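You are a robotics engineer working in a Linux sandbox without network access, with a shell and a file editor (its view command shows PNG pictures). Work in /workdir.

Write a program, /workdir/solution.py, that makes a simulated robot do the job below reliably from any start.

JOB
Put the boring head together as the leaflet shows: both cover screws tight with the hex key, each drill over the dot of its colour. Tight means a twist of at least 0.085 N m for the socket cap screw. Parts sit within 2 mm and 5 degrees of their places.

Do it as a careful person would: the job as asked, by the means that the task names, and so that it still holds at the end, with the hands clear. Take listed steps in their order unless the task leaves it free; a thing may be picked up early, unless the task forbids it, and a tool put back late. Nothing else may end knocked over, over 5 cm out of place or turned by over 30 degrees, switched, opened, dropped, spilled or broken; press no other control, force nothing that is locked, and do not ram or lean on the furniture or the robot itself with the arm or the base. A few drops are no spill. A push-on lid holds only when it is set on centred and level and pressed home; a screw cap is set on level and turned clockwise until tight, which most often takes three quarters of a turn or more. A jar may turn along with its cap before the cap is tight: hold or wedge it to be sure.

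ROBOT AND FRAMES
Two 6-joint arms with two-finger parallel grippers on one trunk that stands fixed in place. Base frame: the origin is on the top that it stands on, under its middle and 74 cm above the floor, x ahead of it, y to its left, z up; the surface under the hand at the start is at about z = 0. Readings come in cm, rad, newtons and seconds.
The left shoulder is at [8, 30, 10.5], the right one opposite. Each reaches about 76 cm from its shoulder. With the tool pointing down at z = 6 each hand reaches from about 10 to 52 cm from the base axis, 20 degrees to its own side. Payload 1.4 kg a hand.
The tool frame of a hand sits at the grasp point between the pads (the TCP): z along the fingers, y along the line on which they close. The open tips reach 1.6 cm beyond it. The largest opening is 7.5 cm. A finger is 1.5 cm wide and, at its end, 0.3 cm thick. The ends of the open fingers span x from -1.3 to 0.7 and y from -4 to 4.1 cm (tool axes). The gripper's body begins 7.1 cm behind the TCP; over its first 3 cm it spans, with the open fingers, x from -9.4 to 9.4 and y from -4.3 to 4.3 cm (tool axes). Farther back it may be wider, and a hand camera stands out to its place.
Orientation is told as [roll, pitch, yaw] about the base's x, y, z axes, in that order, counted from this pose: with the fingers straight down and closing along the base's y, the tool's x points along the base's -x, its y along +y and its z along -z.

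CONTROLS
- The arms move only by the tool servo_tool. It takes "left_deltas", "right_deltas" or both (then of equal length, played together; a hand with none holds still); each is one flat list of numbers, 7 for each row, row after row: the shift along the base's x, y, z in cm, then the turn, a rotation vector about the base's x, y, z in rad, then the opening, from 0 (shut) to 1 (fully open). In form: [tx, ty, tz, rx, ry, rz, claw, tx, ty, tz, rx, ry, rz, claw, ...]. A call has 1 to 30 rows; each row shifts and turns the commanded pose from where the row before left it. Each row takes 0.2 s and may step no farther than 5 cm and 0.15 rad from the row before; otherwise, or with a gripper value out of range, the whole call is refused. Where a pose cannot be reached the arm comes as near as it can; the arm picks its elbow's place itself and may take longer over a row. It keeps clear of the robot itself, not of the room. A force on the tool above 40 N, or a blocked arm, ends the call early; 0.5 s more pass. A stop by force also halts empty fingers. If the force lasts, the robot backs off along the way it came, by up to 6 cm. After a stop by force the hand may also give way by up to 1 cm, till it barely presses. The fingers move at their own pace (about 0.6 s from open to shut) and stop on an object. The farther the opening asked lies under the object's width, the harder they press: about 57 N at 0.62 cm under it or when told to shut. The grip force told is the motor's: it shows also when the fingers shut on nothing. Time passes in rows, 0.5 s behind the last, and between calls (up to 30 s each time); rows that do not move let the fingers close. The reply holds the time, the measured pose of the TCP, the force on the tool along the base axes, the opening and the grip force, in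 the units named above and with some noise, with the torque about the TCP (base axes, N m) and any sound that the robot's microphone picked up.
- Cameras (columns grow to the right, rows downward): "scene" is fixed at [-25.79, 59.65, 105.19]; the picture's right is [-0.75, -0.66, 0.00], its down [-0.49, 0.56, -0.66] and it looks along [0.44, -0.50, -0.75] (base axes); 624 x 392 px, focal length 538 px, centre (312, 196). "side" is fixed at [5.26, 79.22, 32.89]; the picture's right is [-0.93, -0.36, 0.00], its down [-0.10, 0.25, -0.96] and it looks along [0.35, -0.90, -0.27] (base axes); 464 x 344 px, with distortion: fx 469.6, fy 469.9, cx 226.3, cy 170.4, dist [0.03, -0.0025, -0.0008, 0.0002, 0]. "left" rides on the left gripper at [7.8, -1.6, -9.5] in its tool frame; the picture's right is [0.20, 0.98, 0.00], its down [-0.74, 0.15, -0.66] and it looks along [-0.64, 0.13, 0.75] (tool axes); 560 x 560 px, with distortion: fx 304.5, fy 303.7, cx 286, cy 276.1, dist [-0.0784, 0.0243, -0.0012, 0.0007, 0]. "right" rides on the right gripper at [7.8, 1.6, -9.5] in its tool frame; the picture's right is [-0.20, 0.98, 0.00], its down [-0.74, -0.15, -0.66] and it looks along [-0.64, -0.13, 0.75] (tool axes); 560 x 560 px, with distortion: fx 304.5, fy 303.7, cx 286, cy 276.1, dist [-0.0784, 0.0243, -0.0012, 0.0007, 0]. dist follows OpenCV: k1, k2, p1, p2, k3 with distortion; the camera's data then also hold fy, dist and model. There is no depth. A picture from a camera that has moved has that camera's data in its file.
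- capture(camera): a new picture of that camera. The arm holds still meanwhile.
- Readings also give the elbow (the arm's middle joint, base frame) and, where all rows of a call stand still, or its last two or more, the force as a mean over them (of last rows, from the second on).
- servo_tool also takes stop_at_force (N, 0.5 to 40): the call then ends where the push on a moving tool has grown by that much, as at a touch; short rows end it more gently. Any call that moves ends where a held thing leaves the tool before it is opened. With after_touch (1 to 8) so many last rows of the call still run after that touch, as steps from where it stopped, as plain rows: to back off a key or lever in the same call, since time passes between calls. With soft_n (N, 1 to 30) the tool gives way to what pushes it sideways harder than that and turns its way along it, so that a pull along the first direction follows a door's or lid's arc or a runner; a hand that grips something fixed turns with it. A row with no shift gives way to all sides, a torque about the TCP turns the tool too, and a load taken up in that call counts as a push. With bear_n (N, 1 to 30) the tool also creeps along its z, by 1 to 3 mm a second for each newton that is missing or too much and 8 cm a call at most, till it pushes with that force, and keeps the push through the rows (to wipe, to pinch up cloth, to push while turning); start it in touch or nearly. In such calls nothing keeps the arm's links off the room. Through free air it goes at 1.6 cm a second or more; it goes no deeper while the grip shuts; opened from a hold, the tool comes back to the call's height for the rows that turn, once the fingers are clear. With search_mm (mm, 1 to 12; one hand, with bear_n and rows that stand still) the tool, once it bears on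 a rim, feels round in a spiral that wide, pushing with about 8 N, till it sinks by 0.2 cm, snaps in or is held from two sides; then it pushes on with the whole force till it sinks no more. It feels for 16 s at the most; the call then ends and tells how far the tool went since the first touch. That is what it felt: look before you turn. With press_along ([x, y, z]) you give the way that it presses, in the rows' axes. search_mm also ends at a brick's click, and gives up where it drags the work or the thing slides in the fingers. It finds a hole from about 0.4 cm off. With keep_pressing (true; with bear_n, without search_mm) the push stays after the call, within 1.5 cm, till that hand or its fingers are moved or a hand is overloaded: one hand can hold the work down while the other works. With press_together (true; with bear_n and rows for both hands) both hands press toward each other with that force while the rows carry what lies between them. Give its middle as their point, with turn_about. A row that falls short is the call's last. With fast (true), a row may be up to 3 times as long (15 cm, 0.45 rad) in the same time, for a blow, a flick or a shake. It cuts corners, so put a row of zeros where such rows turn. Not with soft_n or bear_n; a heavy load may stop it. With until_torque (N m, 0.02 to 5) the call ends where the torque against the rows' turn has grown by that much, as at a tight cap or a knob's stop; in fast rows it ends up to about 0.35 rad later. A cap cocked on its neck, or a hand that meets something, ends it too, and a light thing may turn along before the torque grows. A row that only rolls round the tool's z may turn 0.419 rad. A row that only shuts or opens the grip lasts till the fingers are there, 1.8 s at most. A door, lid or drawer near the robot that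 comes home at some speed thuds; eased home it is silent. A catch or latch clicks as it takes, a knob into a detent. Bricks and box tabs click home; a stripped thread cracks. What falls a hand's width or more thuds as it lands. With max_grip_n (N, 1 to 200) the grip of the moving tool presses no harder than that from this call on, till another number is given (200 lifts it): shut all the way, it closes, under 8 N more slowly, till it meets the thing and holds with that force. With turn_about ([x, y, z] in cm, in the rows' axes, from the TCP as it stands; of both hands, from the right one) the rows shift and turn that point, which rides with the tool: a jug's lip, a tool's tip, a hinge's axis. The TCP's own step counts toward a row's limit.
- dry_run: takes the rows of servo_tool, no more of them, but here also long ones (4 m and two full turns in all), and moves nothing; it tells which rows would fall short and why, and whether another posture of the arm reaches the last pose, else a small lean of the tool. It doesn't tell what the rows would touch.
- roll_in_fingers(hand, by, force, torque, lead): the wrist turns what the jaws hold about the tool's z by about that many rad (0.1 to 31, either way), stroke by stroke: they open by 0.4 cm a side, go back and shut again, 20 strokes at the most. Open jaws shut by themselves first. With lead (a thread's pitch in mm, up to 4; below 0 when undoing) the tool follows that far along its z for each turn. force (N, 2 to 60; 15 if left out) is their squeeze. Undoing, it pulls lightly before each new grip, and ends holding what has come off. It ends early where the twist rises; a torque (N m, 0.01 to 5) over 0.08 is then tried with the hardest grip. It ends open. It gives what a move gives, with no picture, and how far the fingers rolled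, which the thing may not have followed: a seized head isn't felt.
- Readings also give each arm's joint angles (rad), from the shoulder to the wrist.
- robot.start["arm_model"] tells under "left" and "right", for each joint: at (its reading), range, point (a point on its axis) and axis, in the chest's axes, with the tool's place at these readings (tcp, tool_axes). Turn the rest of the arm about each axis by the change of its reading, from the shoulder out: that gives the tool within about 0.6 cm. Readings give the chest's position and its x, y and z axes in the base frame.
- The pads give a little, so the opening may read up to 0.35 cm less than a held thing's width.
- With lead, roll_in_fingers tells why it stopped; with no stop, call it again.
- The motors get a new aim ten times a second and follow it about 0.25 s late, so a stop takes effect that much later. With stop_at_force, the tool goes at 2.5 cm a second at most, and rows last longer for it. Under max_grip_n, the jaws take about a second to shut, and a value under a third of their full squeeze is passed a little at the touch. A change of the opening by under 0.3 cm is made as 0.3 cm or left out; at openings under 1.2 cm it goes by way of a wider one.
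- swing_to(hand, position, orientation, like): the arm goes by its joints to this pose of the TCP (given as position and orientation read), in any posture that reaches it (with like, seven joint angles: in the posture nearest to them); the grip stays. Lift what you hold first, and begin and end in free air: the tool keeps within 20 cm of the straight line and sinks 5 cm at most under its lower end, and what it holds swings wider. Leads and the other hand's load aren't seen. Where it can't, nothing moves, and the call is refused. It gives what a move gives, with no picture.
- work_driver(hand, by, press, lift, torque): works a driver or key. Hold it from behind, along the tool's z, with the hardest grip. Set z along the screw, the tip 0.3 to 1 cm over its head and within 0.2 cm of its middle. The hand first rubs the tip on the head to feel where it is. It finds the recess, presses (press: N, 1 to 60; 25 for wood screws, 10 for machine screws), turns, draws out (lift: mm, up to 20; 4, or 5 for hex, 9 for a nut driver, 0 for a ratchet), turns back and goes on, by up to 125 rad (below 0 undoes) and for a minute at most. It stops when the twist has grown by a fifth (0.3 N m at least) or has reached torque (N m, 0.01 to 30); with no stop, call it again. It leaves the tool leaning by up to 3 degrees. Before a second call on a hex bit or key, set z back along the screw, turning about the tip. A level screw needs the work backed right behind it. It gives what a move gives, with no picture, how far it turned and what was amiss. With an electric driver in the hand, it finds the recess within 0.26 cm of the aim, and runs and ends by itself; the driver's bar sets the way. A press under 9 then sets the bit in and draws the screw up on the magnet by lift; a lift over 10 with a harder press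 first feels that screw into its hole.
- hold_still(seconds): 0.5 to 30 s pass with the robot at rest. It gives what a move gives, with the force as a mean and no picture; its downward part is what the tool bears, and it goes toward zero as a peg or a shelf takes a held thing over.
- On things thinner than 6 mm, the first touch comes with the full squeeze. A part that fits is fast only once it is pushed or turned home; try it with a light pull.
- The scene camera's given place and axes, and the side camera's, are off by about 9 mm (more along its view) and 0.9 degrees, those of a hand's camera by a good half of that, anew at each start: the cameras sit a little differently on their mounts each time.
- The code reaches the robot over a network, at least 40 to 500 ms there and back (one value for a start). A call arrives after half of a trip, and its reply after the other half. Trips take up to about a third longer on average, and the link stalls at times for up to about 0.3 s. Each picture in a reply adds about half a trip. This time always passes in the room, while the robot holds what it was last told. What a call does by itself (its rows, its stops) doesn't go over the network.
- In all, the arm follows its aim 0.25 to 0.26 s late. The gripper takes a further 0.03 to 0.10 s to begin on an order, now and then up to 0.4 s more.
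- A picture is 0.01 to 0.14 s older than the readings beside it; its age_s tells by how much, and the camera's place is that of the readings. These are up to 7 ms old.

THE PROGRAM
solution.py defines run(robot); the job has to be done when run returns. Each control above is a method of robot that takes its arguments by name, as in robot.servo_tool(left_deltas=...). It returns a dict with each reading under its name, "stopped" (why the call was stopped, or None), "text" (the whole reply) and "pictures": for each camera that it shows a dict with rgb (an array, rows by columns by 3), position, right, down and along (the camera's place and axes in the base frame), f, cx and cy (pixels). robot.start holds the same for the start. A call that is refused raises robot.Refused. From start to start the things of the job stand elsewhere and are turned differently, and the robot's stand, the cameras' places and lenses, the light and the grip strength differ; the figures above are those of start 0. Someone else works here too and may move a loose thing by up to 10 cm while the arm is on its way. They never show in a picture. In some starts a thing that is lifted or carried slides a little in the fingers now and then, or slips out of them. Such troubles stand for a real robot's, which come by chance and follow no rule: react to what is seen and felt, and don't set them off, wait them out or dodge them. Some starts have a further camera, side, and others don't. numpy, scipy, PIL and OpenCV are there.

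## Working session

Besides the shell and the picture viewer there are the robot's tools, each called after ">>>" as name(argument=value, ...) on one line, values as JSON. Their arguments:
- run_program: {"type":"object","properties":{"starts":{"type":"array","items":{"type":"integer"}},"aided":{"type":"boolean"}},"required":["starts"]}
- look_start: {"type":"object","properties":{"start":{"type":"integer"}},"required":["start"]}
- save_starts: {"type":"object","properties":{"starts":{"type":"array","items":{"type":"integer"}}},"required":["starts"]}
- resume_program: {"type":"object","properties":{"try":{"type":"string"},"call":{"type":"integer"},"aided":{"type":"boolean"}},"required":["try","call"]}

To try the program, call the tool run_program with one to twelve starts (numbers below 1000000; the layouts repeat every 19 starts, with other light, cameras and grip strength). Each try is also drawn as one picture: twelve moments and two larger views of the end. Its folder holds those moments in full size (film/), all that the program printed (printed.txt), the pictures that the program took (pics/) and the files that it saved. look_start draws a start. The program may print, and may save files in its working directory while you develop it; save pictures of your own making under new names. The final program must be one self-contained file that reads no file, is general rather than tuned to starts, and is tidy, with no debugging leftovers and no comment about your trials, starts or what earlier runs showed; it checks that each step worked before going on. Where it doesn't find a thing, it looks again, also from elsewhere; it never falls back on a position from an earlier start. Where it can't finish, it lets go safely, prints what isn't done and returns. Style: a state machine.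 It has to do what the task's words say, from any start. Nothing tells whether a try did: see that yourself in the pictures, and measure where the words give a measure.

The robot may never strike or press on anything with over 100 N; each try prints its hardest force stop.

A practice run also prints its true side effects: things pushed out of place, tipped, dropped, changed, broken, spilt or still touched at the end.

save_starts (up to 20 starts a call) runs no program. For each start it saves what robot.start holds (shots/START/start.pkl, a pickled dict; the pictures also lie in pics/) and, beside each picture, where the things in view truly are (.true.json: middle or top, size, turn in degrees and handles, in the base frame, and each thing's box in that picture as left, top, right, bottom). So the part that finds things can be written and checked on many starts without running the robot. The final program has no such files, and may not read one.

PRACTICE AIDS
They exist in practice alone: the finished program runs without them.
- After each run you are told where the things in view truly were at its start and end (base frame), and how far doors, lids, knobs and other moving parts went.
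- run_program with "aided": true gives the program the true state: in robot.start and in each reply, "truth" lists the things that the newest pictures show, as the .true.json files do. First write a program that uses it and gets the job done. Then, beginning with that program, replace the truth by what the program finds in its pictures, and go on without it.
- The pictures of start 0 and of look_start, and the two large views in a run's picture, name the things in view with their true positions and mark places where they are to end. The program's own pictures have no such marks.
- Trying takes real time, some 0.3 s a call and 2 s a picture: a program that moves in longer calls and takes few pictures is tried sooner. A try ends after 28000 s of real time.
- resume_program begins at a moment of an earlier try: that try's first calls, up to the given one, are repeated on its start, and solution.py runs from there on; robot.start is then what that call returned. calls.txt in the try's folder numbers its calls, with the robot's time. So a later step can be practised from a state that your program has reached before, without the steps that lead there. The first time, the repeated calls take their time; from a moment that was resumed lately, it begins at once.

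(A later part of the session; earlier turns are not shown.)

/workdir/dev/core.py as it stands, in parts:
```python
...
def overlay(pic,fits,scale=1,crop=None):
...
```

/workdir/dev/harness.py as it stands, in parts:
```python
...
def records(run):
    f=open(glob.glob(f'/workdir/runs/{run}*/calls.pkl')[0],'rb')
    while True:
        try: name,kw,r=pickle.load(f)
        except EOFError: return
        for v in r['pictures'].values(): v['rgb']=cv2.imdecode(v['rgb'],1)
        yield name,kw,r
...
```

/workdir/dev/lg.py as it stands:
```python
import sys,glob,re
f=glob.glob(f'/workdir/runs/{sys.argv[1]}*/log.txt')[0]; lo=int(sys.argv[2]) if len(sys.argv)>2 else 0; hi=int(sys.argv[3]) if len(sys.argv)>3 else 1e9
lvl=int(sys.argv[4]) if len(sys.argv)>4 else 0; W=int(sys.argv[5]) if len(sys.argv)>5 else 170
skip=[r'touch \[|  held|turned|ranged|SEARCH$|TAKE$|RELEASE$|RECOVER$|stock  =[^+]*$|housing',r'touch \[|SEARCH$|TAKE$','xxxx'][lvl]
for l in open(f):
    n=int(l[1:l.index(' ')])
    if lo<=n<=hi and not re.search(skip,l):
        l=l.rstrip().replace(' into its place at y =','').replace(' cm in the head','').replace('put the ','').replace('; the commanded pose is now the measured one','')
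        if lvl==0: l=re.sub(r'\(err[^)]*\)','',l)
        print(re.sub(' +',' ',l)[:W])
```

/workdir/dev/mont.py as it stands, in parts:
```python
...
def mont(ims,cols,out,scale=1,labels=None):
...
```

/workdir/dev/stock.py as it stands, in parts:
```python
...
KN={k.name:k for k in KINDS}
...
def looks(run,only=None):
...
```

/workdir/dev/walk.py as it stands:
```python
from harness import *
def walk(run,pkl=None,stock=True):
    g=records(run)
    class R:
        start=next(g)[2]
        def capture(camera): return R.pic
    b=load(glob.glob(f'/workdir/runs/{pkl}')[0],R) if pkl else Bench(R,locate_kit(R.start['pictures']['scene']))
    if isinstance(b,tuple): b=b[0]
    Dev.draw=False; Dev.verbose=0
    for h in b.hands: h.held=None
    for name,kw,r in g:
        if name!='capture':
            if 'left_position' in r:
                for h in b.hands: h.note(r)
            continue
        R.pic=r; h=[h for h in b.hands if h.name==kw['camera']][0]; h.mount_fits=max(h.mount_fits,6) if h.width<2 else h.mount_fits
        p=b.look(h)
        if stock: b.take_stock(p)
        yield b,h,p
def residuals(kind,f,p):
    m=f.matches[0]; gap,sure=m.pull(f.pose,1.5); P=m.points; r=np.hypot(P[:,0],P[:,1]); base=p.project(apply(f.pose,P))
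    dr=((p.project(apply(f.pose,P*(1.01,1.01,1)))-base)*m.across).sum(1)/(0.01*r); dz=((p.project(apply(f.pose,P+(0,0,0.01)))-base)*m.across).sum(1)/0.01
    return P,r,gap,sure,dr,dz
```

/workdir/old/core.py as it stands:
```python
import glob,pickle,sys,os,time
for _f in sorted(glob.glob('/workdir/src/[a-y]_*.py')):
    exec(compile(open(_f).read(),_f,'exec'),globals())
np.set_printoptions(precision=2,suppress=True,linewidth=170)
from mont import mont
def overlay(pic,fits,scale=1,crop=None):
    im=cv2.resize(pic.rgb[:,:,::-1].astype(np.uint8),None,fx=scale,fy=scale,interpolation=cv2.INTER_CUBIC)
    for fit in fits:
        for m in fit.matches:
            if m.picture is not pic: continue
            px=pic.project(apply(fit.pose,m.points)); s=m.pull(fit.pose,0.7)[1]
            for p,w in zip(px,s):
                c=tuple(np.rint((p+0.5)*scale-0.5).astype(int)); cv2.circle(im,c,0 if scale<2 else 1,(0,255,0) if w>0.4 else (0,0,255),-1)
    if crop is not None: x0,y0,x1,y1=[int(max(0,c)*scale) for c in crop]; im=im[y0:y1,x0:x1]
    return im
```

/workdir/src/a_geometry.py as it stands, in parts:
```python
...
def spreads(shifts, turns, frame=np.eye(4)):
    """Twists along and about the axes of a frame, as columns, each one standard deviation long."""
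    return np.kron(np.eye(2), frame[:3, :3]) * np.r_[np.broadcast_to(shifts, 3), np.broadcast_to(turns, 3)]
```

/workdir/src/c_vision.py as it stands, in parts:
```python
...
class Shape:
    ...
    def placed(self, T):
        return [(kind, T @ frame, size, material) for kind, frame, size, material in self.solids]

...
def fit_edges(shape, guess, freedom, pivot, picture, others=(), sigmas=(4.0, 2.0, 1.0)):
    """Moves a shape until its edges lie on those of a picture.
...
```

```bash
cd /workdir/dev; grep -n housing ../runs/030_start58/log.txt | cut -c1-120; python lg.py 030_start58 606 642 2 150; python lg.py 030_start58 803 840 2 150
```

```text
139:#270 p65 413s   housing [-0.16  0.02] 0.11 []
206:#391 p89 595s   housing [-0.04 -0.05] -0.25 cover [0. 0.]
214:#402 p91 608s   housing [ 0.17 -0.08] -0.85 cover [ 0.2 -0.1]
307:#609 p122 969s   housing [ 0.22 -0.04] -0.72 cover [ 0.2 -0.1]
461:#938 p178 1484s   housing [ 0.1  -0.14] -0.29 cover [ 0.3 -0.1]
464:#949 p181 1499s   housing [ 0.13 -0.07] -1.09 cover [ 0.3 -0.1]
487:#991 p188 1562s   housing [ 0.22 -0.06] -0.76 cover [ 0.3 -0.1]
#606 p121 967s turned False [0.16 -11.24 5.15] t0.2 h-156 top 5.50 c[ -0.01 -11.28] spin 2.24 F[-6.2 -3.7 -2.5] T[ 0. -0.09 -0.06] w1.26
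#609 p122 969s housing [ 0.22 -0.04] -0.72 cover [ 0.2 -0.1]
#609 p122 969s PLAN tighten the screw at y = 11.2 | held key r g8.2 lean-12 c0.3 @[-10.00 1.00 0.90] t0.0 h0 > l g8.2 lean-11 c0.1 @[0.36 11.16 4.00] 
#611 p123 974s held True firm s0.77 n144 slid s0.76 [-0.01 -0.01 -0.01] [-0.1 -0.2 -0.2] [-10.18 0.81 6.57] t0.6 h62 (no truth)
#614 p124 977s held True firm s0.77 n146 slid s0.78 [ 0. 0. -0.] [0. 0.1 0.1] [-10.01 1.01 2.56] t0.1 h-34 (no truth)
#616 p124 981s touch [-10. 1. 1.53] [-10.08 0.99 1.63] t0.2 h-94 F[3. 4.6 0.6] T[-0.05 -0.01 0.01] w1.26
#617 p124 982s touch [-10. 1. 0.83] [-10.06 0.94 1.15] t0.4 h-108 F[2.5 4.5 8.6] T[ 0. 0.11 -0.01] w1.26
#618 p124 983s touch [-10. 1. 0.35] [-10.07 1.00 1.05] t0.4 h-109 F[ 2. 2.9 12.2] T[0.01 0.09 0.01] w1.26
#619 p124 984s touch [-10. 1. 0.85] [-10.03 1.01 1.15] t0.4 h-109 F[-3.6 -7.5 -1.9] T[ 0.06 0.05 -0.01] w1.26
#619 p124 984s RELEASE
#622 p125 988s PLAN tighten the screw at y = 11.2 | key[-10. 1. 5.6]t0 l g8.2 lean-11 c0.1 @[0.36 11.16 4.00] t0.0 h0
#622 p125 988s TAKE
#635 p128 1014s held True firm s0.50 n142 slid s0.72 [0.31 0.09 0.23] [ 0.6 -5.3 1.2] [-9.66 0.31 6.70] t14.1 h87 (no truth)
#635 p128 1014s APPROACH
#637 p129 1021s held True firm s0.73 n132 slid s0.76 [ 0.01 -0. 0. ] [ 0.1 -0.1 0.2] [0.42 10.96 8.27] t0.2 h-170 (err [ 0.1 0.36 -0.53] true t0)
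#803 p156 1262s PLAN tighten the screw at y = 11.2 | held key l g8.2 lean-7 c0.0 @[0.36 11.16 4.00] t0.0 h0
#803 p156 1262s APPROACH
#805 p157 1264s held True firm s0.77 n138 slid s0.77 [-0. 0.01 -0.02] [-0.2 -0.6 -0. ] [0.24 11.12 7.67] t0.8 h-52 (err [ 0.07 0.28 -0.43] true t0)
#811 p158 1272s touch [ 0.66 11.16 4.97] [0.56 11.20 5.26] t0.2 h163 F[ 3.4 -0.7 9.9] T[0.18 0.02 0.01] w1.22
#812 p159 1272s look left no kit fit s0.84 n64
#812 p159 1272s held True firm s0.75 n126 slid s0.76 [ 0. -0. -0.01] [0.2 0.1 0.1] [0.57 11.16 5.26] t0.4 h139 (err [ 0.05 0.19 -0.54] true t0)
#812 p159 1272s ranged [ 0.01 -0.03 0.01]
#814 p160 1274s held True firm s0.76 n135 slid s0.75 [-0. 0. -0.01] [-0.1 -0.2 0. ] [0.39 11.24 5.83] t0.3 h-175 (err [ 0.06 0.34 -0.37] true t0)
#818 p160 1280s touch [ 0.36 11.16 4.46] [0.30 11.13 5.17] t0.4 h145 F[ 1.7 0.6 21.4] T[0.27 0.04 0.02] w1.22
#819 p160 1284s turned False [0.34 11.08 5.22] t0.4 h95 top 5.26 c[ 0.36 11.16] spin 1.57 F[ 3.2 -1.1 15.7] T[ 0.12 -0.04 0.07] w1.22
#822 p161 1287s held True firm s0.76 n131 slid s0.77 [ 0.01 0. -0.01] [-0. -0. -0.2] [0.44 10.87 5.78] t0.2 h44 (err [ 0.05 0.28 -0.42] true t0)
#826 p161 1293s touch [ 0.36 11.16 4.46] [0.21 11.18 5.21] t0.5 h151 F[ 1.5 -0.7 16.1] T[ 0.23 0.04 -0.02] w1.22
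#827 p161 1296s turned False [0.34 11.26 5.18] t0.8 h139 top 5.26 c[ 0.36 11.16] spin 1.57 F[-0.7 0.7 15.3] T[ 0.13 -0.04 0.06] w1.22
#830 p162 1300s held True firm s0.76 n127 slid s0.75 [ 0. -0. -0.01] [ 0. -0.1 0.1] [0.21 10.91 5.81] t0.1 h132 (err [ 0. 0.31 -0.39] true t0)
#833 p162 1305s touch [ 0.36 11.16 4.46] [0.22 11.19 5.13] t0.4 h129 F[ 1.6 0.7 18.3] T[0.26 0.06 0. ] w1.22
#834 p162 1308s turned False [0.42 11.27 5.16] t1.1 h138 top 5.26 c[ 0.36 11.16] spin 1.57 F[ 1.5 -0.5 19.6] T[ 0.13 -0.02 0.06] w1.22
#837 p163 1312s held True firm s0.75 n123 slid s0.74 [ 0. 0.01 -0.01] [ 0. 0.1 -0.1] [0.24 10.95 5.70] t0.2 h36 (err [ 0.05 0.26 -0.4 ] true t0)
```

```bash
cd /workdir/dev; cat plan0.py | head -30; cat > /tmp/a.py <<'E'
from e4 import *
for i,(n,k,r) in enumerate(records('030_start53')):
    if n=='capture' and i>330:
        for t in r['truth']: print(t)
        break
E
PYTHONPATH=$PYTHONPATH:. python /tmp/a.py | cut -c1-260
```

```text
from harness import *
import json
NAMES={'geared spindle':SPINDLE,'socket cap screw':SCREW,'red dowel drill':RED_DRILL,'black dowel drill':BLACK_DRILL,'brass index pin':PIN,'yellow t-handle hex key':KEY,'gear cover plate':COVER}
def truth_parts(things,org):
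    out=[]
    for t in things:
        k=NAMES.get(t['name'])
        if k is None: continue
        c=np.array(t['centre'])-(*org,0)
        if k is COVER: T=shift(*c)@rz(math.radians(t['yaw']+90))@shift(z=-0.4)
        elif k is KEY: T=shift(*c)@rz(math.radians(t['yaw']+90))@shift(z=-4.5)
        else: T=shift(*c)@rz(math.radians(t['yaw']))@ry(math.radians(t['tilt']))@shift(z=-k.length/2)
        out.append(Part(k,T))
    return out
def layout(n):
    s=pickle.load(open(f'/workdir/shots/{n}/start.pkl','rb'))
    class R: start=s
    org=ORIG.get(n%19,(37.5,5)); b=Bench(R,shift(*org)); b.surveyed=True; things={}
    for f in glob.glob(f'/workdir/shots/{n}/pics/*.true.json'):
        for t in json.load(open(f))['things']: things[(t['name'],tuple(t['centre']))]=t
    b.parts=truth_parts(things.values(),org)
    if not any(p.kind is KEY for p in b.parts): b.parts.append(Part(KEY,KEY.sockets[0].pose))
    for p in b.parts:
        if p.kind is SCREW and tilt_of(p.pose)>1: p.pose=SCREW.resting(1.428,heading_of(p.pose),(*p.middle[:2],BOARD.heights(p.middle[None])[0]))
    return b
def desc(chain):
    if cost_of(chain)==math.inf: return 'NONE'
    return ' > '.join(f"{c.hand.name[0]} g{c.grip.height} lean{math.degrees(math.atan2(c.hold[0,2],-c.hold[2,2])):.0f} c{c.cost-CARRY_COST:.1f} @{ph(c.put.pose)}" for c in chain)
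if __name__=='__main__':
  for n in map(int,sys.argv[1:]):
{'name': 'geared spindle', 'centre': [32.5, 18.0, 4.7], 'size': [3.2, 3.2, 5.2], 'yaw': -166.0, 'tilt': 0, 'foot_top_z': [2.1, 7.3]}
{'name': 'red dowel drill', 'centre': [34.5, -13.0, 4.1], 'size': [1.0, 1.0, 5.7], 'yaw': -90.0, 'tilt': 0, 'foot_top_z': [1.2, 6.9]}
{'name': 'geared spindle', 'centre': [32.5, 8.4, 4.7], 'size': [3.2, 3.2, 5.2], 'yaw': 0.0, 'tilt': 0, 'foot_top_z': [2.1, 7.3]}
{'name': 'black dowel drill', 'centre': [34.5, -17.4, 4.1], 'size': [1.0, 1.0, 5.7], 'yaw': -90.0, 'tilt': 0, 'foot_top_z': [1.2, 6.9]}
{'name': 'geared spindle', 'centre': [32.5, 11.6, 4.7], 'size': [3.2, 3.2, 5.2], 'yaw': 7.0, 'tilt': 0, 'foot_top_z': [2.1, 7.3]}
{'name': 'red dowel drill', 'centre': [29.5, -21.8, 4.1], 'size': [1.0, 1.0, 5.7], 'yaw': -90.0, 'tilt': 0, 'foot_top_z': [1.2, 6.9]}
{'name': 'geared spindle', 'centre': [32.5, 5.2, 4.7], 'size': [3.2, 3.2, 5.2], 'yaw': -154.0, 'tilt': 0, 'foot_top_z': [2.1, 7.3]}
{'name': 'black dowel drill', 'centre': [29.5, -13.0, 4.1], 'size': [1.0, 1.0, 5.7], 'yaw': -90.0, 'tilt': 0, 'foot_top_z': [1.2, 6.9]}
{'name': 'geared spindle', 'centre': [32.5, 14.8, 4.7], 'size': [3.2, 3.2, 5.2], 'yaw': 51.0, 'tilt': 0, 'foot_top_z': [2.1, 7.3]}
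{'name': 'red dowel drill', 'centre': [34.5, -21.8, 4.1], 'size': [1.0, 1.0, 5.7], 'yaw': -90.0, 'tilt': 0, 'foot_top_z': [1.2, 6.9]}
{'name': 'geared spindle', 'centre': [32.5, 2.0, 4.7], 'size': [3.2, 3.2, 5.2], 'yaw': -161.0, 'tilt': 0, 'foot_top_z': [2.1, 7.3]}
{'name': 'black dowel drill', 'centre': [29.5, -17.4, 4.1], 'size': [1.0, 1.0, 5.7], 'yaw': -90.0, 'tilt': 0, 'foot_top_z': [1.2, 6.9]}
{'name': 'gear cover plate', 'centre': [32.4, 10.1, 8.1], 'size': [25.0, 5.4, 0.8], 'yaw': -90.0, 'tilt': 1, 'foot_top_z': [7.7, 8.5]}
{'name': 'brass index pin', 'centre': [48.0, -6.0, 3.4], 'size': [1.4, 1.4, 4.9], 'yaw': 148.0, 'tilt': 0, 'foot_top_z': [0.9, 5.8]}
{'name': 'socket cap screw', 'centre': [15.0, 7.6, 0.4], 'size': [1.0, 1.0, 2.0], 'yaw': 163.0, 'tilt': 80, 'foot_top_z': [-0.4, 1.2]}
{'name': 'socket cap screw', 'centre': [38.3, -4.5, 1.3], 'size': [1.0, 1.0, 2.0], 'yaw': 95.0, 'tilt': 80, 'foot_top_z': [0.5, 2.1]}
```

```bash
cd /workdir/dev; python lg.py 030_start53 280 420 2 150 | grep -v "stock\|look left no" | sed 's/firm s[0-9.]* n[0-9]* slid//; s/ T\[.*//' | head -75
```

```text
#280 p70 358s touch [-0.2 0.2 6.76] [-0.10 0.27 7.20] t0.2 h155 F[ 3. -3.1 9.6]
#281 p70 358s touch [-0.2 0.2 6.4] [-0.11 0.31 7.12] t0.5 h-176 F[ 2.3 -3.3 14.7]
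#282 p70 359s touch [-0.2 0.2 6.92] [-0.07 0.32 7.21] t0.3 h-156 F[-5.4 4.4 0.6]
#285 p70 362s touch [-0.18 0.12 6.78] [-0.14 0.16 7.19] t0.3 h-132 F[ 3.6 -3.5 9.1]
#286 p70 363s touch [-0.18 0.12 6.39] [-0.10 0.21 7.11] t0.7 h-162 F[ 2.4 -3. 15.7]
#287 p70 364s touch [-0.18 0.12 6.91] [-0.05 0.25 7.20] t0.6 h-151 F[-4.2 3.4 1.6]
#289 p70 366s touch [-0.17 0.27 6.78] [-0.13 0.29 7.17] t0.4 h-141 F[ 4.2 -5.3 10.1]
#290 p70 367s touch [-0.17 0.27 6.37] [-0.13 0.32 7.09] t0.8 h-159 F[ 1.1 -3.7 16.6]
#291 p70 368s touch [-0.17 0.27 6.89] [-0.17 0.31 7.17] t0.6 h-158 F[-4.2 3.9 1. ]
#292 p71 368s held True  s0.81 [ 0.01 -0. -0.01] [ 0.1 -0.7 -0. ] [-0.17 0.32 7.18] t0.6 h134 (err [ 0.03 -0.08 -0.12] true t0)
#292 p71 368s ranged [ 0. -0.02 -0.04]
#294 p71 370s touch [-0.27 0.17 6.79] [-0.26 0.15 7.17] t0.1 h114 F[ 3.5 -4.9 7. ]
#295 p71 372s touch [-0.27 0.17 6.37] [-0.25 0.20 7.05] t0.7 h171 F[ 2. -2.9 15.7]
#296 p71 372s touch [-0.27 0.17 6.85] [-0.25 0.23 7.15] t0.6 h169 F[-4.3 3.9 1. ]
#298 p72 373s held True  s0.82 [ 0. -0. -0.02] [-0. -0.3 -0. ] [-0.16 0.17 7.58] t0.4 h136 (err [ 0.04 -0.03 -0.02] true t0)
#299 p72 375s touch [-0.11 0.14 6.78] [-0.16 0.18 7.19] t0.4 h136 F[ 2.7 -5.4 11.1]
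#300 p72 376s touch [-0.11 0.14 6.39] [-0.17 0.18 7.11] t0.5 h151 F[ 1.7 -4.2 16.9]
#301 p72 377s touch [-0.11 0.14 6.91] [-0.19 0.18 7.21] t0.6 h149 F[-4.1 2.6 2.7]
#303 p72 379s touch [-0.24 0.33 6.62] [-0.33 0.30 7.19] t0.1 h134 F[ 3.1 -3.1 9.6]
#304 p72 380s touch [-0.24 0.33 6.99] [-0.31 0.32 7.23] t0.1 h-122 F[-5.6 4.7 -1.1]
#307 p72 383s touch [-0.22 0.05 6.81] [-0.31 0.11 7.19] t0.1 h-156 F[ 3.1 -3.6 8.5]
#308 p72 384s touch [-0.22 0.05 6.39] [-0.28 0.18 7.12] t0.4 h-178 F[ 2.1 -3.1 15.3]
#309 p72 385s touch [-0.22 0.05 6.92] [-0.25 0.14 7.21] t0.1 h-158 F[-4.4 3.8 1.2]
#310 p73 385s held True  s0.81 [ 0.01 -0. -0. ] [-0.2 -0.5 -0.1] [-0.25 0.14 7.21] t0.5 h125 (err [ 0.05 -0.05 -0.09] true t0)
#310 p73 385s ranged [ 0. -0.02 -0.02]
#313 p73 388s touch [-0.09 0.27 6.77] [-0.16 0.31 7.17] t0.3 h170 F[ 3.4 -5.1 11.3]
#314 p73 389s touch [-0.09 0.27 6.37] [-0.13 0.30 7.06] t0.4 h159 F[ 1.2 -5.8 17.5]
#315 p73 390s touch [-0.09 0.27 6.86] [-0.16 0.34 7.19] t0.2 h161 F[-5.3 2.6 3.2]
#317 p74 391s held True  s0.81 [ 0.03 -0. -0.03] [-0.1 -0.2 0. ] [-0.30 0.48 7.47] t0.0 h-99 (err [ 0. -0.02 -0.03] true t0)
#319 p74 394s touch [-0.33 0.26 6.76] [-0.32 0.34 7.18] t0.1 h-161 F[ 4.1 -2. 9.3]
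#320 p74 395s touch [-0.33 0.26 6.38] [-0.30 0.34 7.09] t0.4 h-158 F[ 2.2 -3.1 15.8]
#321 p74 396s touch [-0.33 0.26 6.89] [-0.29 0.36 7.17] t0.3 h-124 F[-4.3 4.3 3.2]
#323 p74 398s touch [-0.1 0.01 6.72] [-0.12 0.07 7.19] t0.2 h-94 F[ 3.8 -3.6 8.9]
#324 p74 399s touch [-0.1 0.01 6.99] [-0.11 0.10 7.22] t0.3 h-93 F[-3.5 3.1 0.8]
#327 p74 402s touch [-0.18 0.41 6.68] [-0.19 0.52 7.16] t0.1 h143 F[ 2.9 -5.5 10.2]
#328 p74 403s touch [-0.18 0.41 6.96] [-0.21 0.54 7.20] t0.1 h-150 F[-1.8 0.2 3.4]
#329 p75 403s held True  s0.82 [ 0.01 -0. -0.01] [ 0.1 -0.3 -0. ] [-0.21 0.55 7.21] t0.3 h88 (err [ 0.09 0.05 -0.09] true t0)
#329 p75 403s ranged [ 0. -0.02 -0.04]
#331 p75 405s touch [-0.32 0.06 6.76] [-0.31 0.15 7.17] t0.2 h138 F[ 3.5 -3.9 7.8]
#332 p75 406s touch [-0.32 0.06 6.37] [-0.27 0.16 7.07] t0.4 h161 F[ 1.7 -2.7 14.3]
#333 p75 407s touch [-0.32 0.06 6.87] [-0.31 0.17 7.17] t0.3 h171 F[-2.3 2.5 -0.7]
#335 p76 408s held True  s0.82 [ 0.01 -0. -0.02] [-0.1 -0.3 -0. ] [-0.11 0.03 7.69] t0.4 h139 (err [-0.01 -0.07 -0.01] true t0)
#337 p76 411s touch [-0.01 0.16 6.83] [-0.04 0.16 7.16] t0.1 h-153 F[ 3.8 -3.6 8.9]
#338 p76 412s touch [-0.01 0.16 6.36] [-0.01 0.21 7.08] t0.4 h-174 F[ 2.8 -4.4 16.3]
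#339 p76 413s touch [-0.01 0.16 6.88] [-0.04 0.20 7.21] t0.3 h-148 F[-5.3 4.9 1.8]
#340 p76 414s TROUBLE insert the cover does not go in
#340 p76 414s RECOVER
#342 p77 414s PLAN cover 0.0 | held cover l g0.45 lean3 c0.1 @[-0.20 0.20 4.10] t0.0 h0
#344 p78 416s held True  s0.82 [ 0. -0. -0.01] [ 0.1 -0.4 -0. ] [-0.16 0.17 7.91] t0.6 h50 (err [ 0.05 -0.02 0.01] true t0)
#346 p79 418s held True  s0.81 [ 0.02 -0. -0.01] [ 0. -0.1 0. ] [-0.26 0.27 7.67] t0.6 h29 (err [ 0.04 -0.03 -0.03] true t0)
#349 p79 421s touch [-0.2 0.2 6.76] [-0.20 0.16 7.19] t0.4 h52 F[ 3.7 -2.9 8.7]
#350 p79 422s touch [-0.2 0.2 6.39] [-0.15 0.22 7.14] t0.1 h103 F[ 2.4 -4.3 14.3]
#351 p79 423s touch [-0.2 0.2 6.94] [-0.16 0.23 7.22] t0.2 h-156 F[-5. 5.3 0.6]
#352 p80 423s held True  s0.82 [ 0. -0. -0.] [ 0. -0.3 -0. ] [-0.16 0.24 7.22] t0.3 h122 (err [ 0.14 0.04 -0.08] true t0)
#352 p80 423s ranged [ 0. -0.03 -0.05]
#355 p80 426s touch [-0.2 0.2 6.83] [-0.18 0.24 7.19] t0.3 h-167 F[ 3.9 -4.9 9.1]
#356 p80 427s touch [-0.2 0.2 6.39] [-0.16 0.27 7.08] t0.5 h-170 F[ 1.6 -3.8 15.1]
#357 p80 428s touch [-0.2 0.2 6.88] [-0.19 0.29 7.17] t0.4 h-170 F[-4.7 3.7 2.3]
#359 p81 429s held True  s0.82 [ 0.03 -0. -0.03] [-0. -0.5 0. ] [-0.21 0.23 7.61] t0.4 h154 (err [-0.01 -0.07 0.01] true t0)
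#360 p81 431s touch [-0.2 0.2 6.81] [-0.19 0.23 7.20] t0.2 h-178 F[ 4.5 -4. 8.2]
#361 p81 432s touch [-0.2 0.2 6.4] [-0.14 0.24 7.12] t0.5 h170 F[ 1.6 -4.1 14.7]
#362 p81 433s touch [-0.2 0.2 6.92] [-0.19 0.29 7.20] t0.5 h-179 F[-5.2 4.8 1.9]
#365 p81 436s touch [-0.18 0.12 6.84] [-0.12 0.18 7.21] t0.4 h-154 F[ 4. -5. 9.6]
#366 p81 437s touch [-0.18 0.12 6.41] [-0.10 0.18 7.06] t1.0 h-164 F[ 1.8 -5.6 17.3]
#367 p81 438s touch [-0.18 0.12 6.86] [-0.11 0.19 7.19] t0.6 h-151 F[-5.2 4. 1.9]
#369 p81 440s touch [-0.17 0.27 6.72] [-0.24 0.34 7.17] t0.2 h-126 F[ 2.9 -5.1 11.9]
#370 p81 441s touch [-0.17 0.27 6.37] [-0.23 0.34 7.07] t0.5 h-162 F[ 1.4 -5.6 16.6]
#371 p81 442s touch [-0.17 0.27 6.87] [-0.23 0.35 7.19] t0.4 h-160 F[-2. -0.6 4.2]
#372 p82 442s held True  s0.81 [ 0.01 -0. -0.01] [ 0. -0.5 -0. ] [-0.24 0.36 7.21] t0.5 h135 (err [ 0.06 -0.04 -0.09] true t0)
#372 p82 442s ranged [ 0. -0.03 -0.04]
#374 p82 445s touch [-0.27 0.17 6.75] [-0.31 0.30 7.13] t0.2 h-146 F[-2.6 3.3 4.3]
#375 p82 446s touch [-0.27 0.17 6.33] [-0.27 0.33 7.07] t0.4 h-170 F[ 2.8 -3. 15.9]
#376 p82 447s touch [-0.27 0.17 6.87] [-0.26 0.30 7.19] t0.3 h-112 F[-5.1 4. 1.7]
#378 p83 448s held True  s0.82 [ 0.01 -0. -0.02] [-0. -0.6 -0. ] [-0.10 0.11 7.55] t0.5 h101 (err [-0. -0.09 -0.05] true t0)
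#379 p83 449s touch [-0.11 0.14 6.75] [-0.14 0.17 7.15] t0.3 h113 F[ 2.8 -3.3 9. ]
```

```bash
cd /workdir/dev; for s in 51 52 53 54 55 56 57 59; do echo == $s $(grep -m1 "PLAN put the cover" ../runs/030_start$s/log.txt | cut -c1-10); grep housing ../runs/030_start$s/log.txt | cut -c1-90 | sed 's/ [0-9]*s *housing//' | tr '\n' ';'; echo; done
```

```text
== 51 #304 p71 4
#314 p74 [-0.22 -0.06] -0.78 [];#483 p99 [-0.07 -0.03] -0.21 [];#540 p109 [0.12 0.01] -0.19 cover [0.1 0. ];#567 p116 [ 0.04 -0.03] -0.11 cover [0.1 0. ];#591 p122 [0.19 0.07] 0.27 cover [0.2 0.1];
== 52 #254 p54 3
#259 p56 [-0.16  0.02] 0.37 [];#330 p69 [ 0. -0.] 0.02 [];#377 p82 [ 0.23 -0.08] -0.75 [];
== 53 #251 p63 3
#261 p66 [-0.2  0.2] -0.61 [];#423 p89 [0.   0.19] -0.18 [];#466 p99 [0.07 0.03] -0.21 cover [0.  0.1];#479 p102 [0.04 0.09] 0.04 cover [0.  0.1];#493 p106 [0.02 0.02] 0.06 cover [0.  0.1];#567 p125 [ 0.16 -0.09] -0.60 cover [0.2 0. ];#731 p152 [ 0.12 -0.02] -0.60 cover [0.2 0. ];#763 p158 [ 0.2  -0.01] -0.60 cover [0.2 0. ];
== 54 #212 p47 2
#218 p49 [-0.15 -0.01] -0.15 [];#245 p54 [-0.   -0.01] 0.03 cover [0. 0.];#287 p66 [0.09 0.02] 0.66 cover [0.1 0. ];#335 p82 [ 0.09 -0.05] 0.47 cover [0.1 0. ];#342 p83 [ 0.33 -0.12] -0.09 cover [ 0.4 -0.1];#754 p146 [ 0.36 -0.08] -0.27 cover [ 0.4 -0.1];
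== 55 #269 p62 3
#275 p64 [-0.17  0.03] 0.28 [];#335 p72 [ 0.06 -0.05] -0.03 cover [0. 0.];#392 p88 [0.21 0.06] 0.75 cover [0.2 0.1];#420 p96 [0.38 0.02] 0.24 cover [0.4 0. ];
== 56 #256 p66 3
#262 p68 [-0.15  0.05] 0.27 [];#306 p74 [0.05 0.02] -0.05 cover [0.  0.1];#310 p75 [-0.07 -0.01] -0.08 cover [0.  0.1];#327 p80 [-0.01 -0.02] -0.03 cover [0.  0.1];#398 p98 [ 0.05 -0.04] -1.07 cover [0.2 0.1];#403 p99 [ 0.11 -0.01] -0.20 cover [0.2 0.1];#414 p102 [ 0.19 -0.03] -0.46 cover [0.2 0.1];
== 57 #231 p55 2
#238 p57 [-0.15 -0.02] -0.52 [];#326 p69 [0.02 0.  ] 0.10 cover [0. 0.];
== 59 #232 p60 3
#237 p62 [-0.16  0.03] 0.21 [];#273 p70 [-0.02  0.01] 0.03 cover [0. 0.];
```

```bash
cd /workdir/dev; cat > /tmp/a.py <<'E'
from stock import *
ims=[]
for run,n in (('030_start53',66),('030_start57',57)):
  for p,d in looks(run,[n]):
    oth=d['around']+[s for q in d['parts'] for s in q.solids]
    if d['held']: oth=oth+KN[d['held'][0]].shape.placed(d['held'][1])
    print(d['held'] and d['held'][0], p.eye)
    fb=fit_edges(BOARD,np.eye(4),spreads(0.1,0.005),p.eye,p,oth+HOUSING.solids,(3,2,1)); print(fb.support,fb.count,dd(fb.pose,np.eye(4)))
    fh=fit_edges(HOUSING,fb.pose,spreads(0.001,0.0001),p.eye,p,oth+BOARD.solids,(1,)); print(fh.support,fh.count)
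    ims.append(overlay(p,[fb,fh],3,(20,20,600,480)))
mont(ims,1,'/workdir/v/a.png',0.8)
cv2.imwrite('/workdir/v/a.png',ims[0])
E
PYTHONPATH=$PYTHONPATH:. python /tmp/a.py
```

```text
cover [ 9.29  7.68 16.35]
0.7695854287852799 46 [ 0.03 -0.04 -0.03] [-0.1  0.   0.2]
0.19682426112583495 210
None [  9.69 -11.68   9.05]
0.828654905800038 131 [ 0.    0.01 -0.03] [ 0.  -0.1  0. ]
0.18182478243409067 135
```

View /workdir/v/a.png

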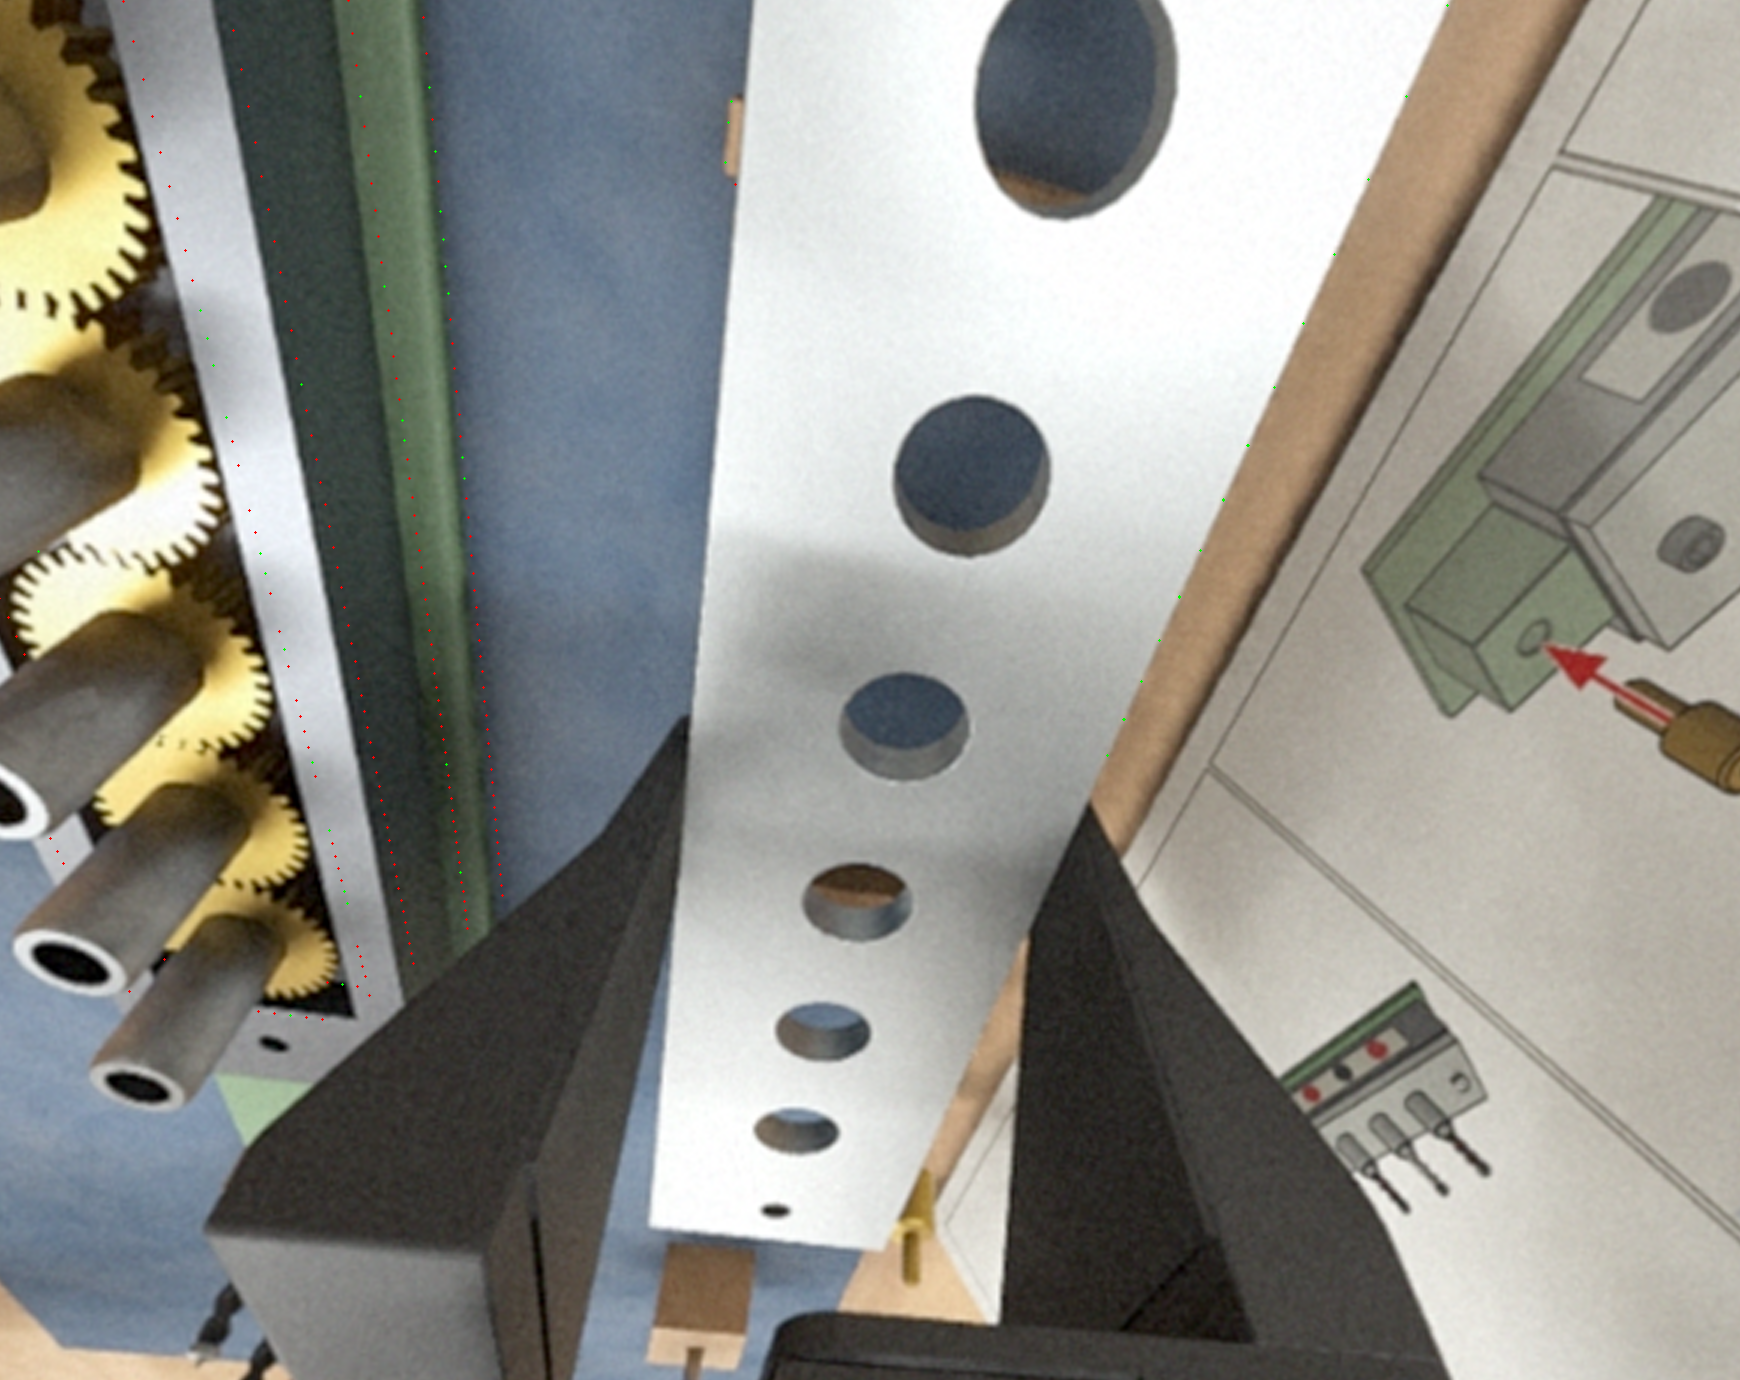

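```bash
cd /workdir/dev; cat dims.py; cat dims4.py; ls ../runs/*/looks.pkl | wc -l
```

```text
from core import *
D0=dict(bx=16,by0=-41.5,by1=38.5,bz=0.9, gx=3.8,gy0=-16.2,gy1=13.2,gz=1.4, hx=2.8,hy=12.5,hz=4.1, px=1.85,py=9.85,pz=3.2, kx=1.6,ky0=-15.7,kz=4.0,pin=-14.1,pinr=0.42,
 sy=11.1,sr=0.3,br=0.42,bR=0.68,dz=2.9,dr=0.55,ly=9.6,lh=0.75,
 cx=10.8,cy=0,cyaw=0.0175,cw=2.7,cl=12.5,cz0=1.8,cz1=2.6,cr=0.78,csr=0.33,
 rx0=-6.6,rx1=3.5,ry0=17.0,ry1=32.6,rz=2.2,rr=0.45, dx0=-4,dx1=3.5,dy0=-33.3,dy1=-21.5,dh=2.5,
 kbx=10.5,kby=-27,kbw=1.3,kbz=3.5, pbx=-9.8,pby=-6.7,pbw=1.25,pbz=2.4,pbr=0.43, sbx=-9.9,sby=3,sbw=1.2,sbl=3.6,sbz=2.3,sbh=2.2,sbr=0.32,fy0=-20,fy1=17,fh=26,fa=0.5,fx=17.5)
def kit(D):
    d=type('D',(),D)
    pm=lambda a:(-a,a)
    S=[box((-24,19),(-52,50),(-1,0),WOOD),box(pm(d.bx),(d.by0,d.by1),(d.bz-0.01,d.bz),MAT),box(pm(d.bx),(d.by0,d.by1),(0,d.bz-0.01),WOOD),
    box(pm(d.gx),(d.gy0,d.gy1),(d.bz,d.gz),GREEN),box(pm(d.kx),(d.ky0,-d.hy),(d.gz,d.kz),GREEN),disc(d.pinr,(0,d.pin,d.kz),HOLE),
    box(pm(d.hx),pm(d.hy),(d.gz,d.pz),STEEL),box((-d.hx,-d.px),pm(d.hy),(d.pz,d.hz),STEEL),box((d.px,d.hx),pm(d.hy),(d.pz,d.hz),STEEL),
    box(pm(d.px),(d.py,d.hy),(d.pz,d.hz),STEEL),box(pm(d.px),(-d.hy,-d.py),(d.pz,d.hz),STEEL),
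    box((-d.hx-0.002,-d.hx),pm(d.ly),(d.dz-d.lh,d.dz+d.lh),WHITE)]
    for k in range(6):
        y=8-3.2*k
        S+=[disc(d.bR,(0,y,d.pz),BRASS),disc(d.br,(0,y,d.pz),HOLE,layer=2),disc(d.dr,(-d.hx,y,d.dz),(RED,BLACK)[k%2],ry(-math.pi/2),2)]
    S+=[disc(d.sr,(0,s*d.sy,d.hz),HOLE) for s in (-1,1)]
    C=[box(pm(d.cw),pm(d.cl),(d.cz0,d.cz1),STEEL)]+[disc(d.cr,(0,8-3.2*k,d.cz1),HOLE) for k in range(6)]+[disc(d.csr,(0,s*d.sy,d.cz1),HOLE) for s in (-1,1)]
    S+=Shape(C).placed(pose(rz(d.cyaw),(d.cx,d.cy,0)))
    S+=[box((d.rx0,d.rx1),(d.ry0,d.ry1),(d.bz,d.rz),WOOD)]+[disc(d.rr,(x,y,d.rz),HOLE) for x in (-4.6,2.0) for y in (18.6,24.8,31)]
    S+=[box((d.dx0,d.dx1),(d.dy0,d.dy1),(d.bz,d.dh),WOOD)]
    S+=[box((d.kbx-d.kbw,d.kbx+d.kbw),(d.kby-d.kbw,d.kby+d.kbw),(d.bz,d.kbz),WOOD)]
    S+=[box((d.pbx-d.pbw,d.pbx+d.pbw),(d.pby-d.pbw,d.pby+d.pbw),(d.bz,d.pbz),WOOD),disc(d.pbr,(d.pbx,d.pby,d.pbz),HOLE)]
    S+=[box((d.sbx-d.sbw,d.sbx+d.sbw),(d.sby-d.sbl,d.sby+d.sbl),(d.bz,d.sbz),WOOD)]+[disc(d.sbr,(d.sbx,d.sby+s*d.sbh,d.sbz),HOLE) for s in (-1,1)]
    S+=Shape([box((0,0.3),(d.fy0,d.fy1),(0,d.fh),WHITE)]).placed(pose(ry(d.fa),(d.fx,0,0.15)))
    return Shape(S)
def darkmask(p):
    m=(p.colour[:,:,2]<-0.55)&(abs(p.colour[:,:,0])<0.3)
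    m=cv2.morphologyEx(m.astype(np.uint8),cv2.MORPH_OPEN,np.ones((3,3)))
    p.valid[440:]=False
    hull=np.array([[60,420],[240,243],[252,250],[225,440]]),np.array([[385,440],[400,283],[420,275],[560,440]])
    return
def load(runs):
    P=[]
    for run,o in runs:
        for e in pickle.load(open(f'../runs/{run}/log.pkl','rb')):
            if e['kind']=='pic' and e['cam']==e['h']:
                p=Picture(e['pic']).classify(); p.e=e; p.run=run; p.base=shift(*o); p.pose=inv(p.base)@p.told_pose
                m=np.ones(p.valid.shape,np.uint8)
                for poly in ({'left':[[[20,390],[205,210],[226,215],[190,400],[190,560],[0,560]],[[360,560],[365,300],[378,240],[400,245],[520,400],[560,560]]],
                             'right':[[[90,400],[200,248],[222,252],[235,400],[235,560],[0,560]],[[420,560],[410,400],[362,220],[385,218],[560,370],[560,560]]]}[e['h']]):
                    cv2.fillPoly(m,[np.array(poly)+30],0)
                m[450:]=0; p.valid&=m>0
                P.append(p)
    return P
def locate(p,K,wide=True):
    eye=p.pose[:3,3]
    if wide:
        T=fit_colours(K,np.eye(4),np.diag([1,1,1,.06,.06,.06]),eye,p); p.pose=inv(T)@p.pose
    f=fit_edges(K,np.eye(4),np.diag([1,1,1,.05,.05,.05]),p.pose[:3,3],[p],sigmas=(6,3,2,1) if wide else (2,1))
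    p.pose=inv(f.pose)@p.pose; f.pose=np.eye(4); p.fit=f
    return f
def bundle(P,D,model,fixed=(),T=lambda p:np.eye(4)):
    keys=[k for k in D if k not in fixed]; K=model(D); Ks=[model({**D,k:D[k]+1e-3}) for k in keys]
    H=np.eye(len(keys))*1.0; g=np.zeros(len(keys)); res=[]
    for p in P:
        m=EdgeMatches(p,K,np.eye(4),[],5); gaps,w=m.pull(np.eye(4),1.2); Jp=m.jacobian(np.eye(4),p.pose[:3,3]); k=m.rows[:,6].astype(int)
        Jd=np.array([((np.einsum('nij,nj->ni',S.frames[k,:3,:3],m.rows[:,:3]*S.sizes[k])+S.frames[k,:3,3]-m.points)*Jp[:,:3]).sum(1)/1e-3 for S in Ks]).T
        A=np.linalg.inv(Jp.T@(Jp*w[:,None])+np.eye(6)); B=Jp.T@(Jd*w[:,None])
        H+=Jd.T@(Jd*w[:,None])-B.T@A@B; g+=Jd.T@(gaps*w)-B.T@A@(Jp.T@(gaps*w)); res.append(np.sqrt((gaps**2*w).sum()/w.sum()))
    dx=np.linalg.solve(H,g)
    return {**D,**{k:D[k]+np.clip(1.3*x,-.15,.15) for k,x in zip(keys,dx)}},np.mean(res)
if __name__=='__main__':
    P=load([('005_start3',(32.5,5,0)),('005_start18',(32.5,5,0))])
    P=[p for i,p in enumerate(P) if i%21 not in (19,)]
    D={**D0,**pickle.load(open('dims.pkl','rb'))[0]}; K=kit(D); t=time.time()
    for p in P: locate(p,K)
    print(time.time()-t,np.array([p.fit.support for p in P]))
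    for it in range(3):
        D,r=bundle([p for p in P if p.fit.support>0.6],D,kit,fixed=('hz',)); K=kit(D)
        for p in P: locate(p,K,False)
        print(it,round(r,3),np.mean([p.fit.support for p in P]).round(3))
    print({k:round(float(v),3) for k,v in D.items()}); print(np.array([p.fit.support for p in P]))
    pickle.dump((D,[(p.run,p.e['h'],p.told_pose,p.base@p.pose,p.e['r'],p.fit.support,p.fit.covariance) for p in P]),open('dims.pkl','wb'))
    mont([overlay(p,[p.fit],crop=(0,0,620,450)) for p in [P[i] for i in (0,2,4,5,6,7,13,14,17)]],3,'../v/a.png')
from walk import *
for b,h,p in walk('015','013*/s230.pkl'):
  if h.width<1.5: continue
  for q in b.parts:
    if q.kind is SCREW and norm(q.middle-p.eye)<19:
      f=fit_resting(q.kind,q.pose,0.4,p,b.fixtures+b.solids(q),(2,1,1))
      if f.count<25: continue
      P,r,gap,sure,dr,dz=residuals(SCREW,f,p); s=''
      for nm,k,d in (('tip',P[:,2]<0.01,dz),('shaft',(r<0.4)&(P[:,2]>0.1)&(P[:,2]<1.39),dr),('under',(r>0.4)&(abs(P[:,2]-1.4)<0.01),dz),('head',(r>0.4)&(P[:,2]>1.41)&(P[:,2]<1.99),dr),('top',P[:,2]>1.99,dz)):
        if k.sum(): s+=f' {nm} {(gap*d*sure)[k].sum()/((d*d*sure)[k].sum()+1e-9)*10:+.2f} s{sure[k].mean():.1f}'
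      print(Dev.npic,f'd{norm(q.middle-p.eye):.0f} s{f.support:.2f}',s)
17
```

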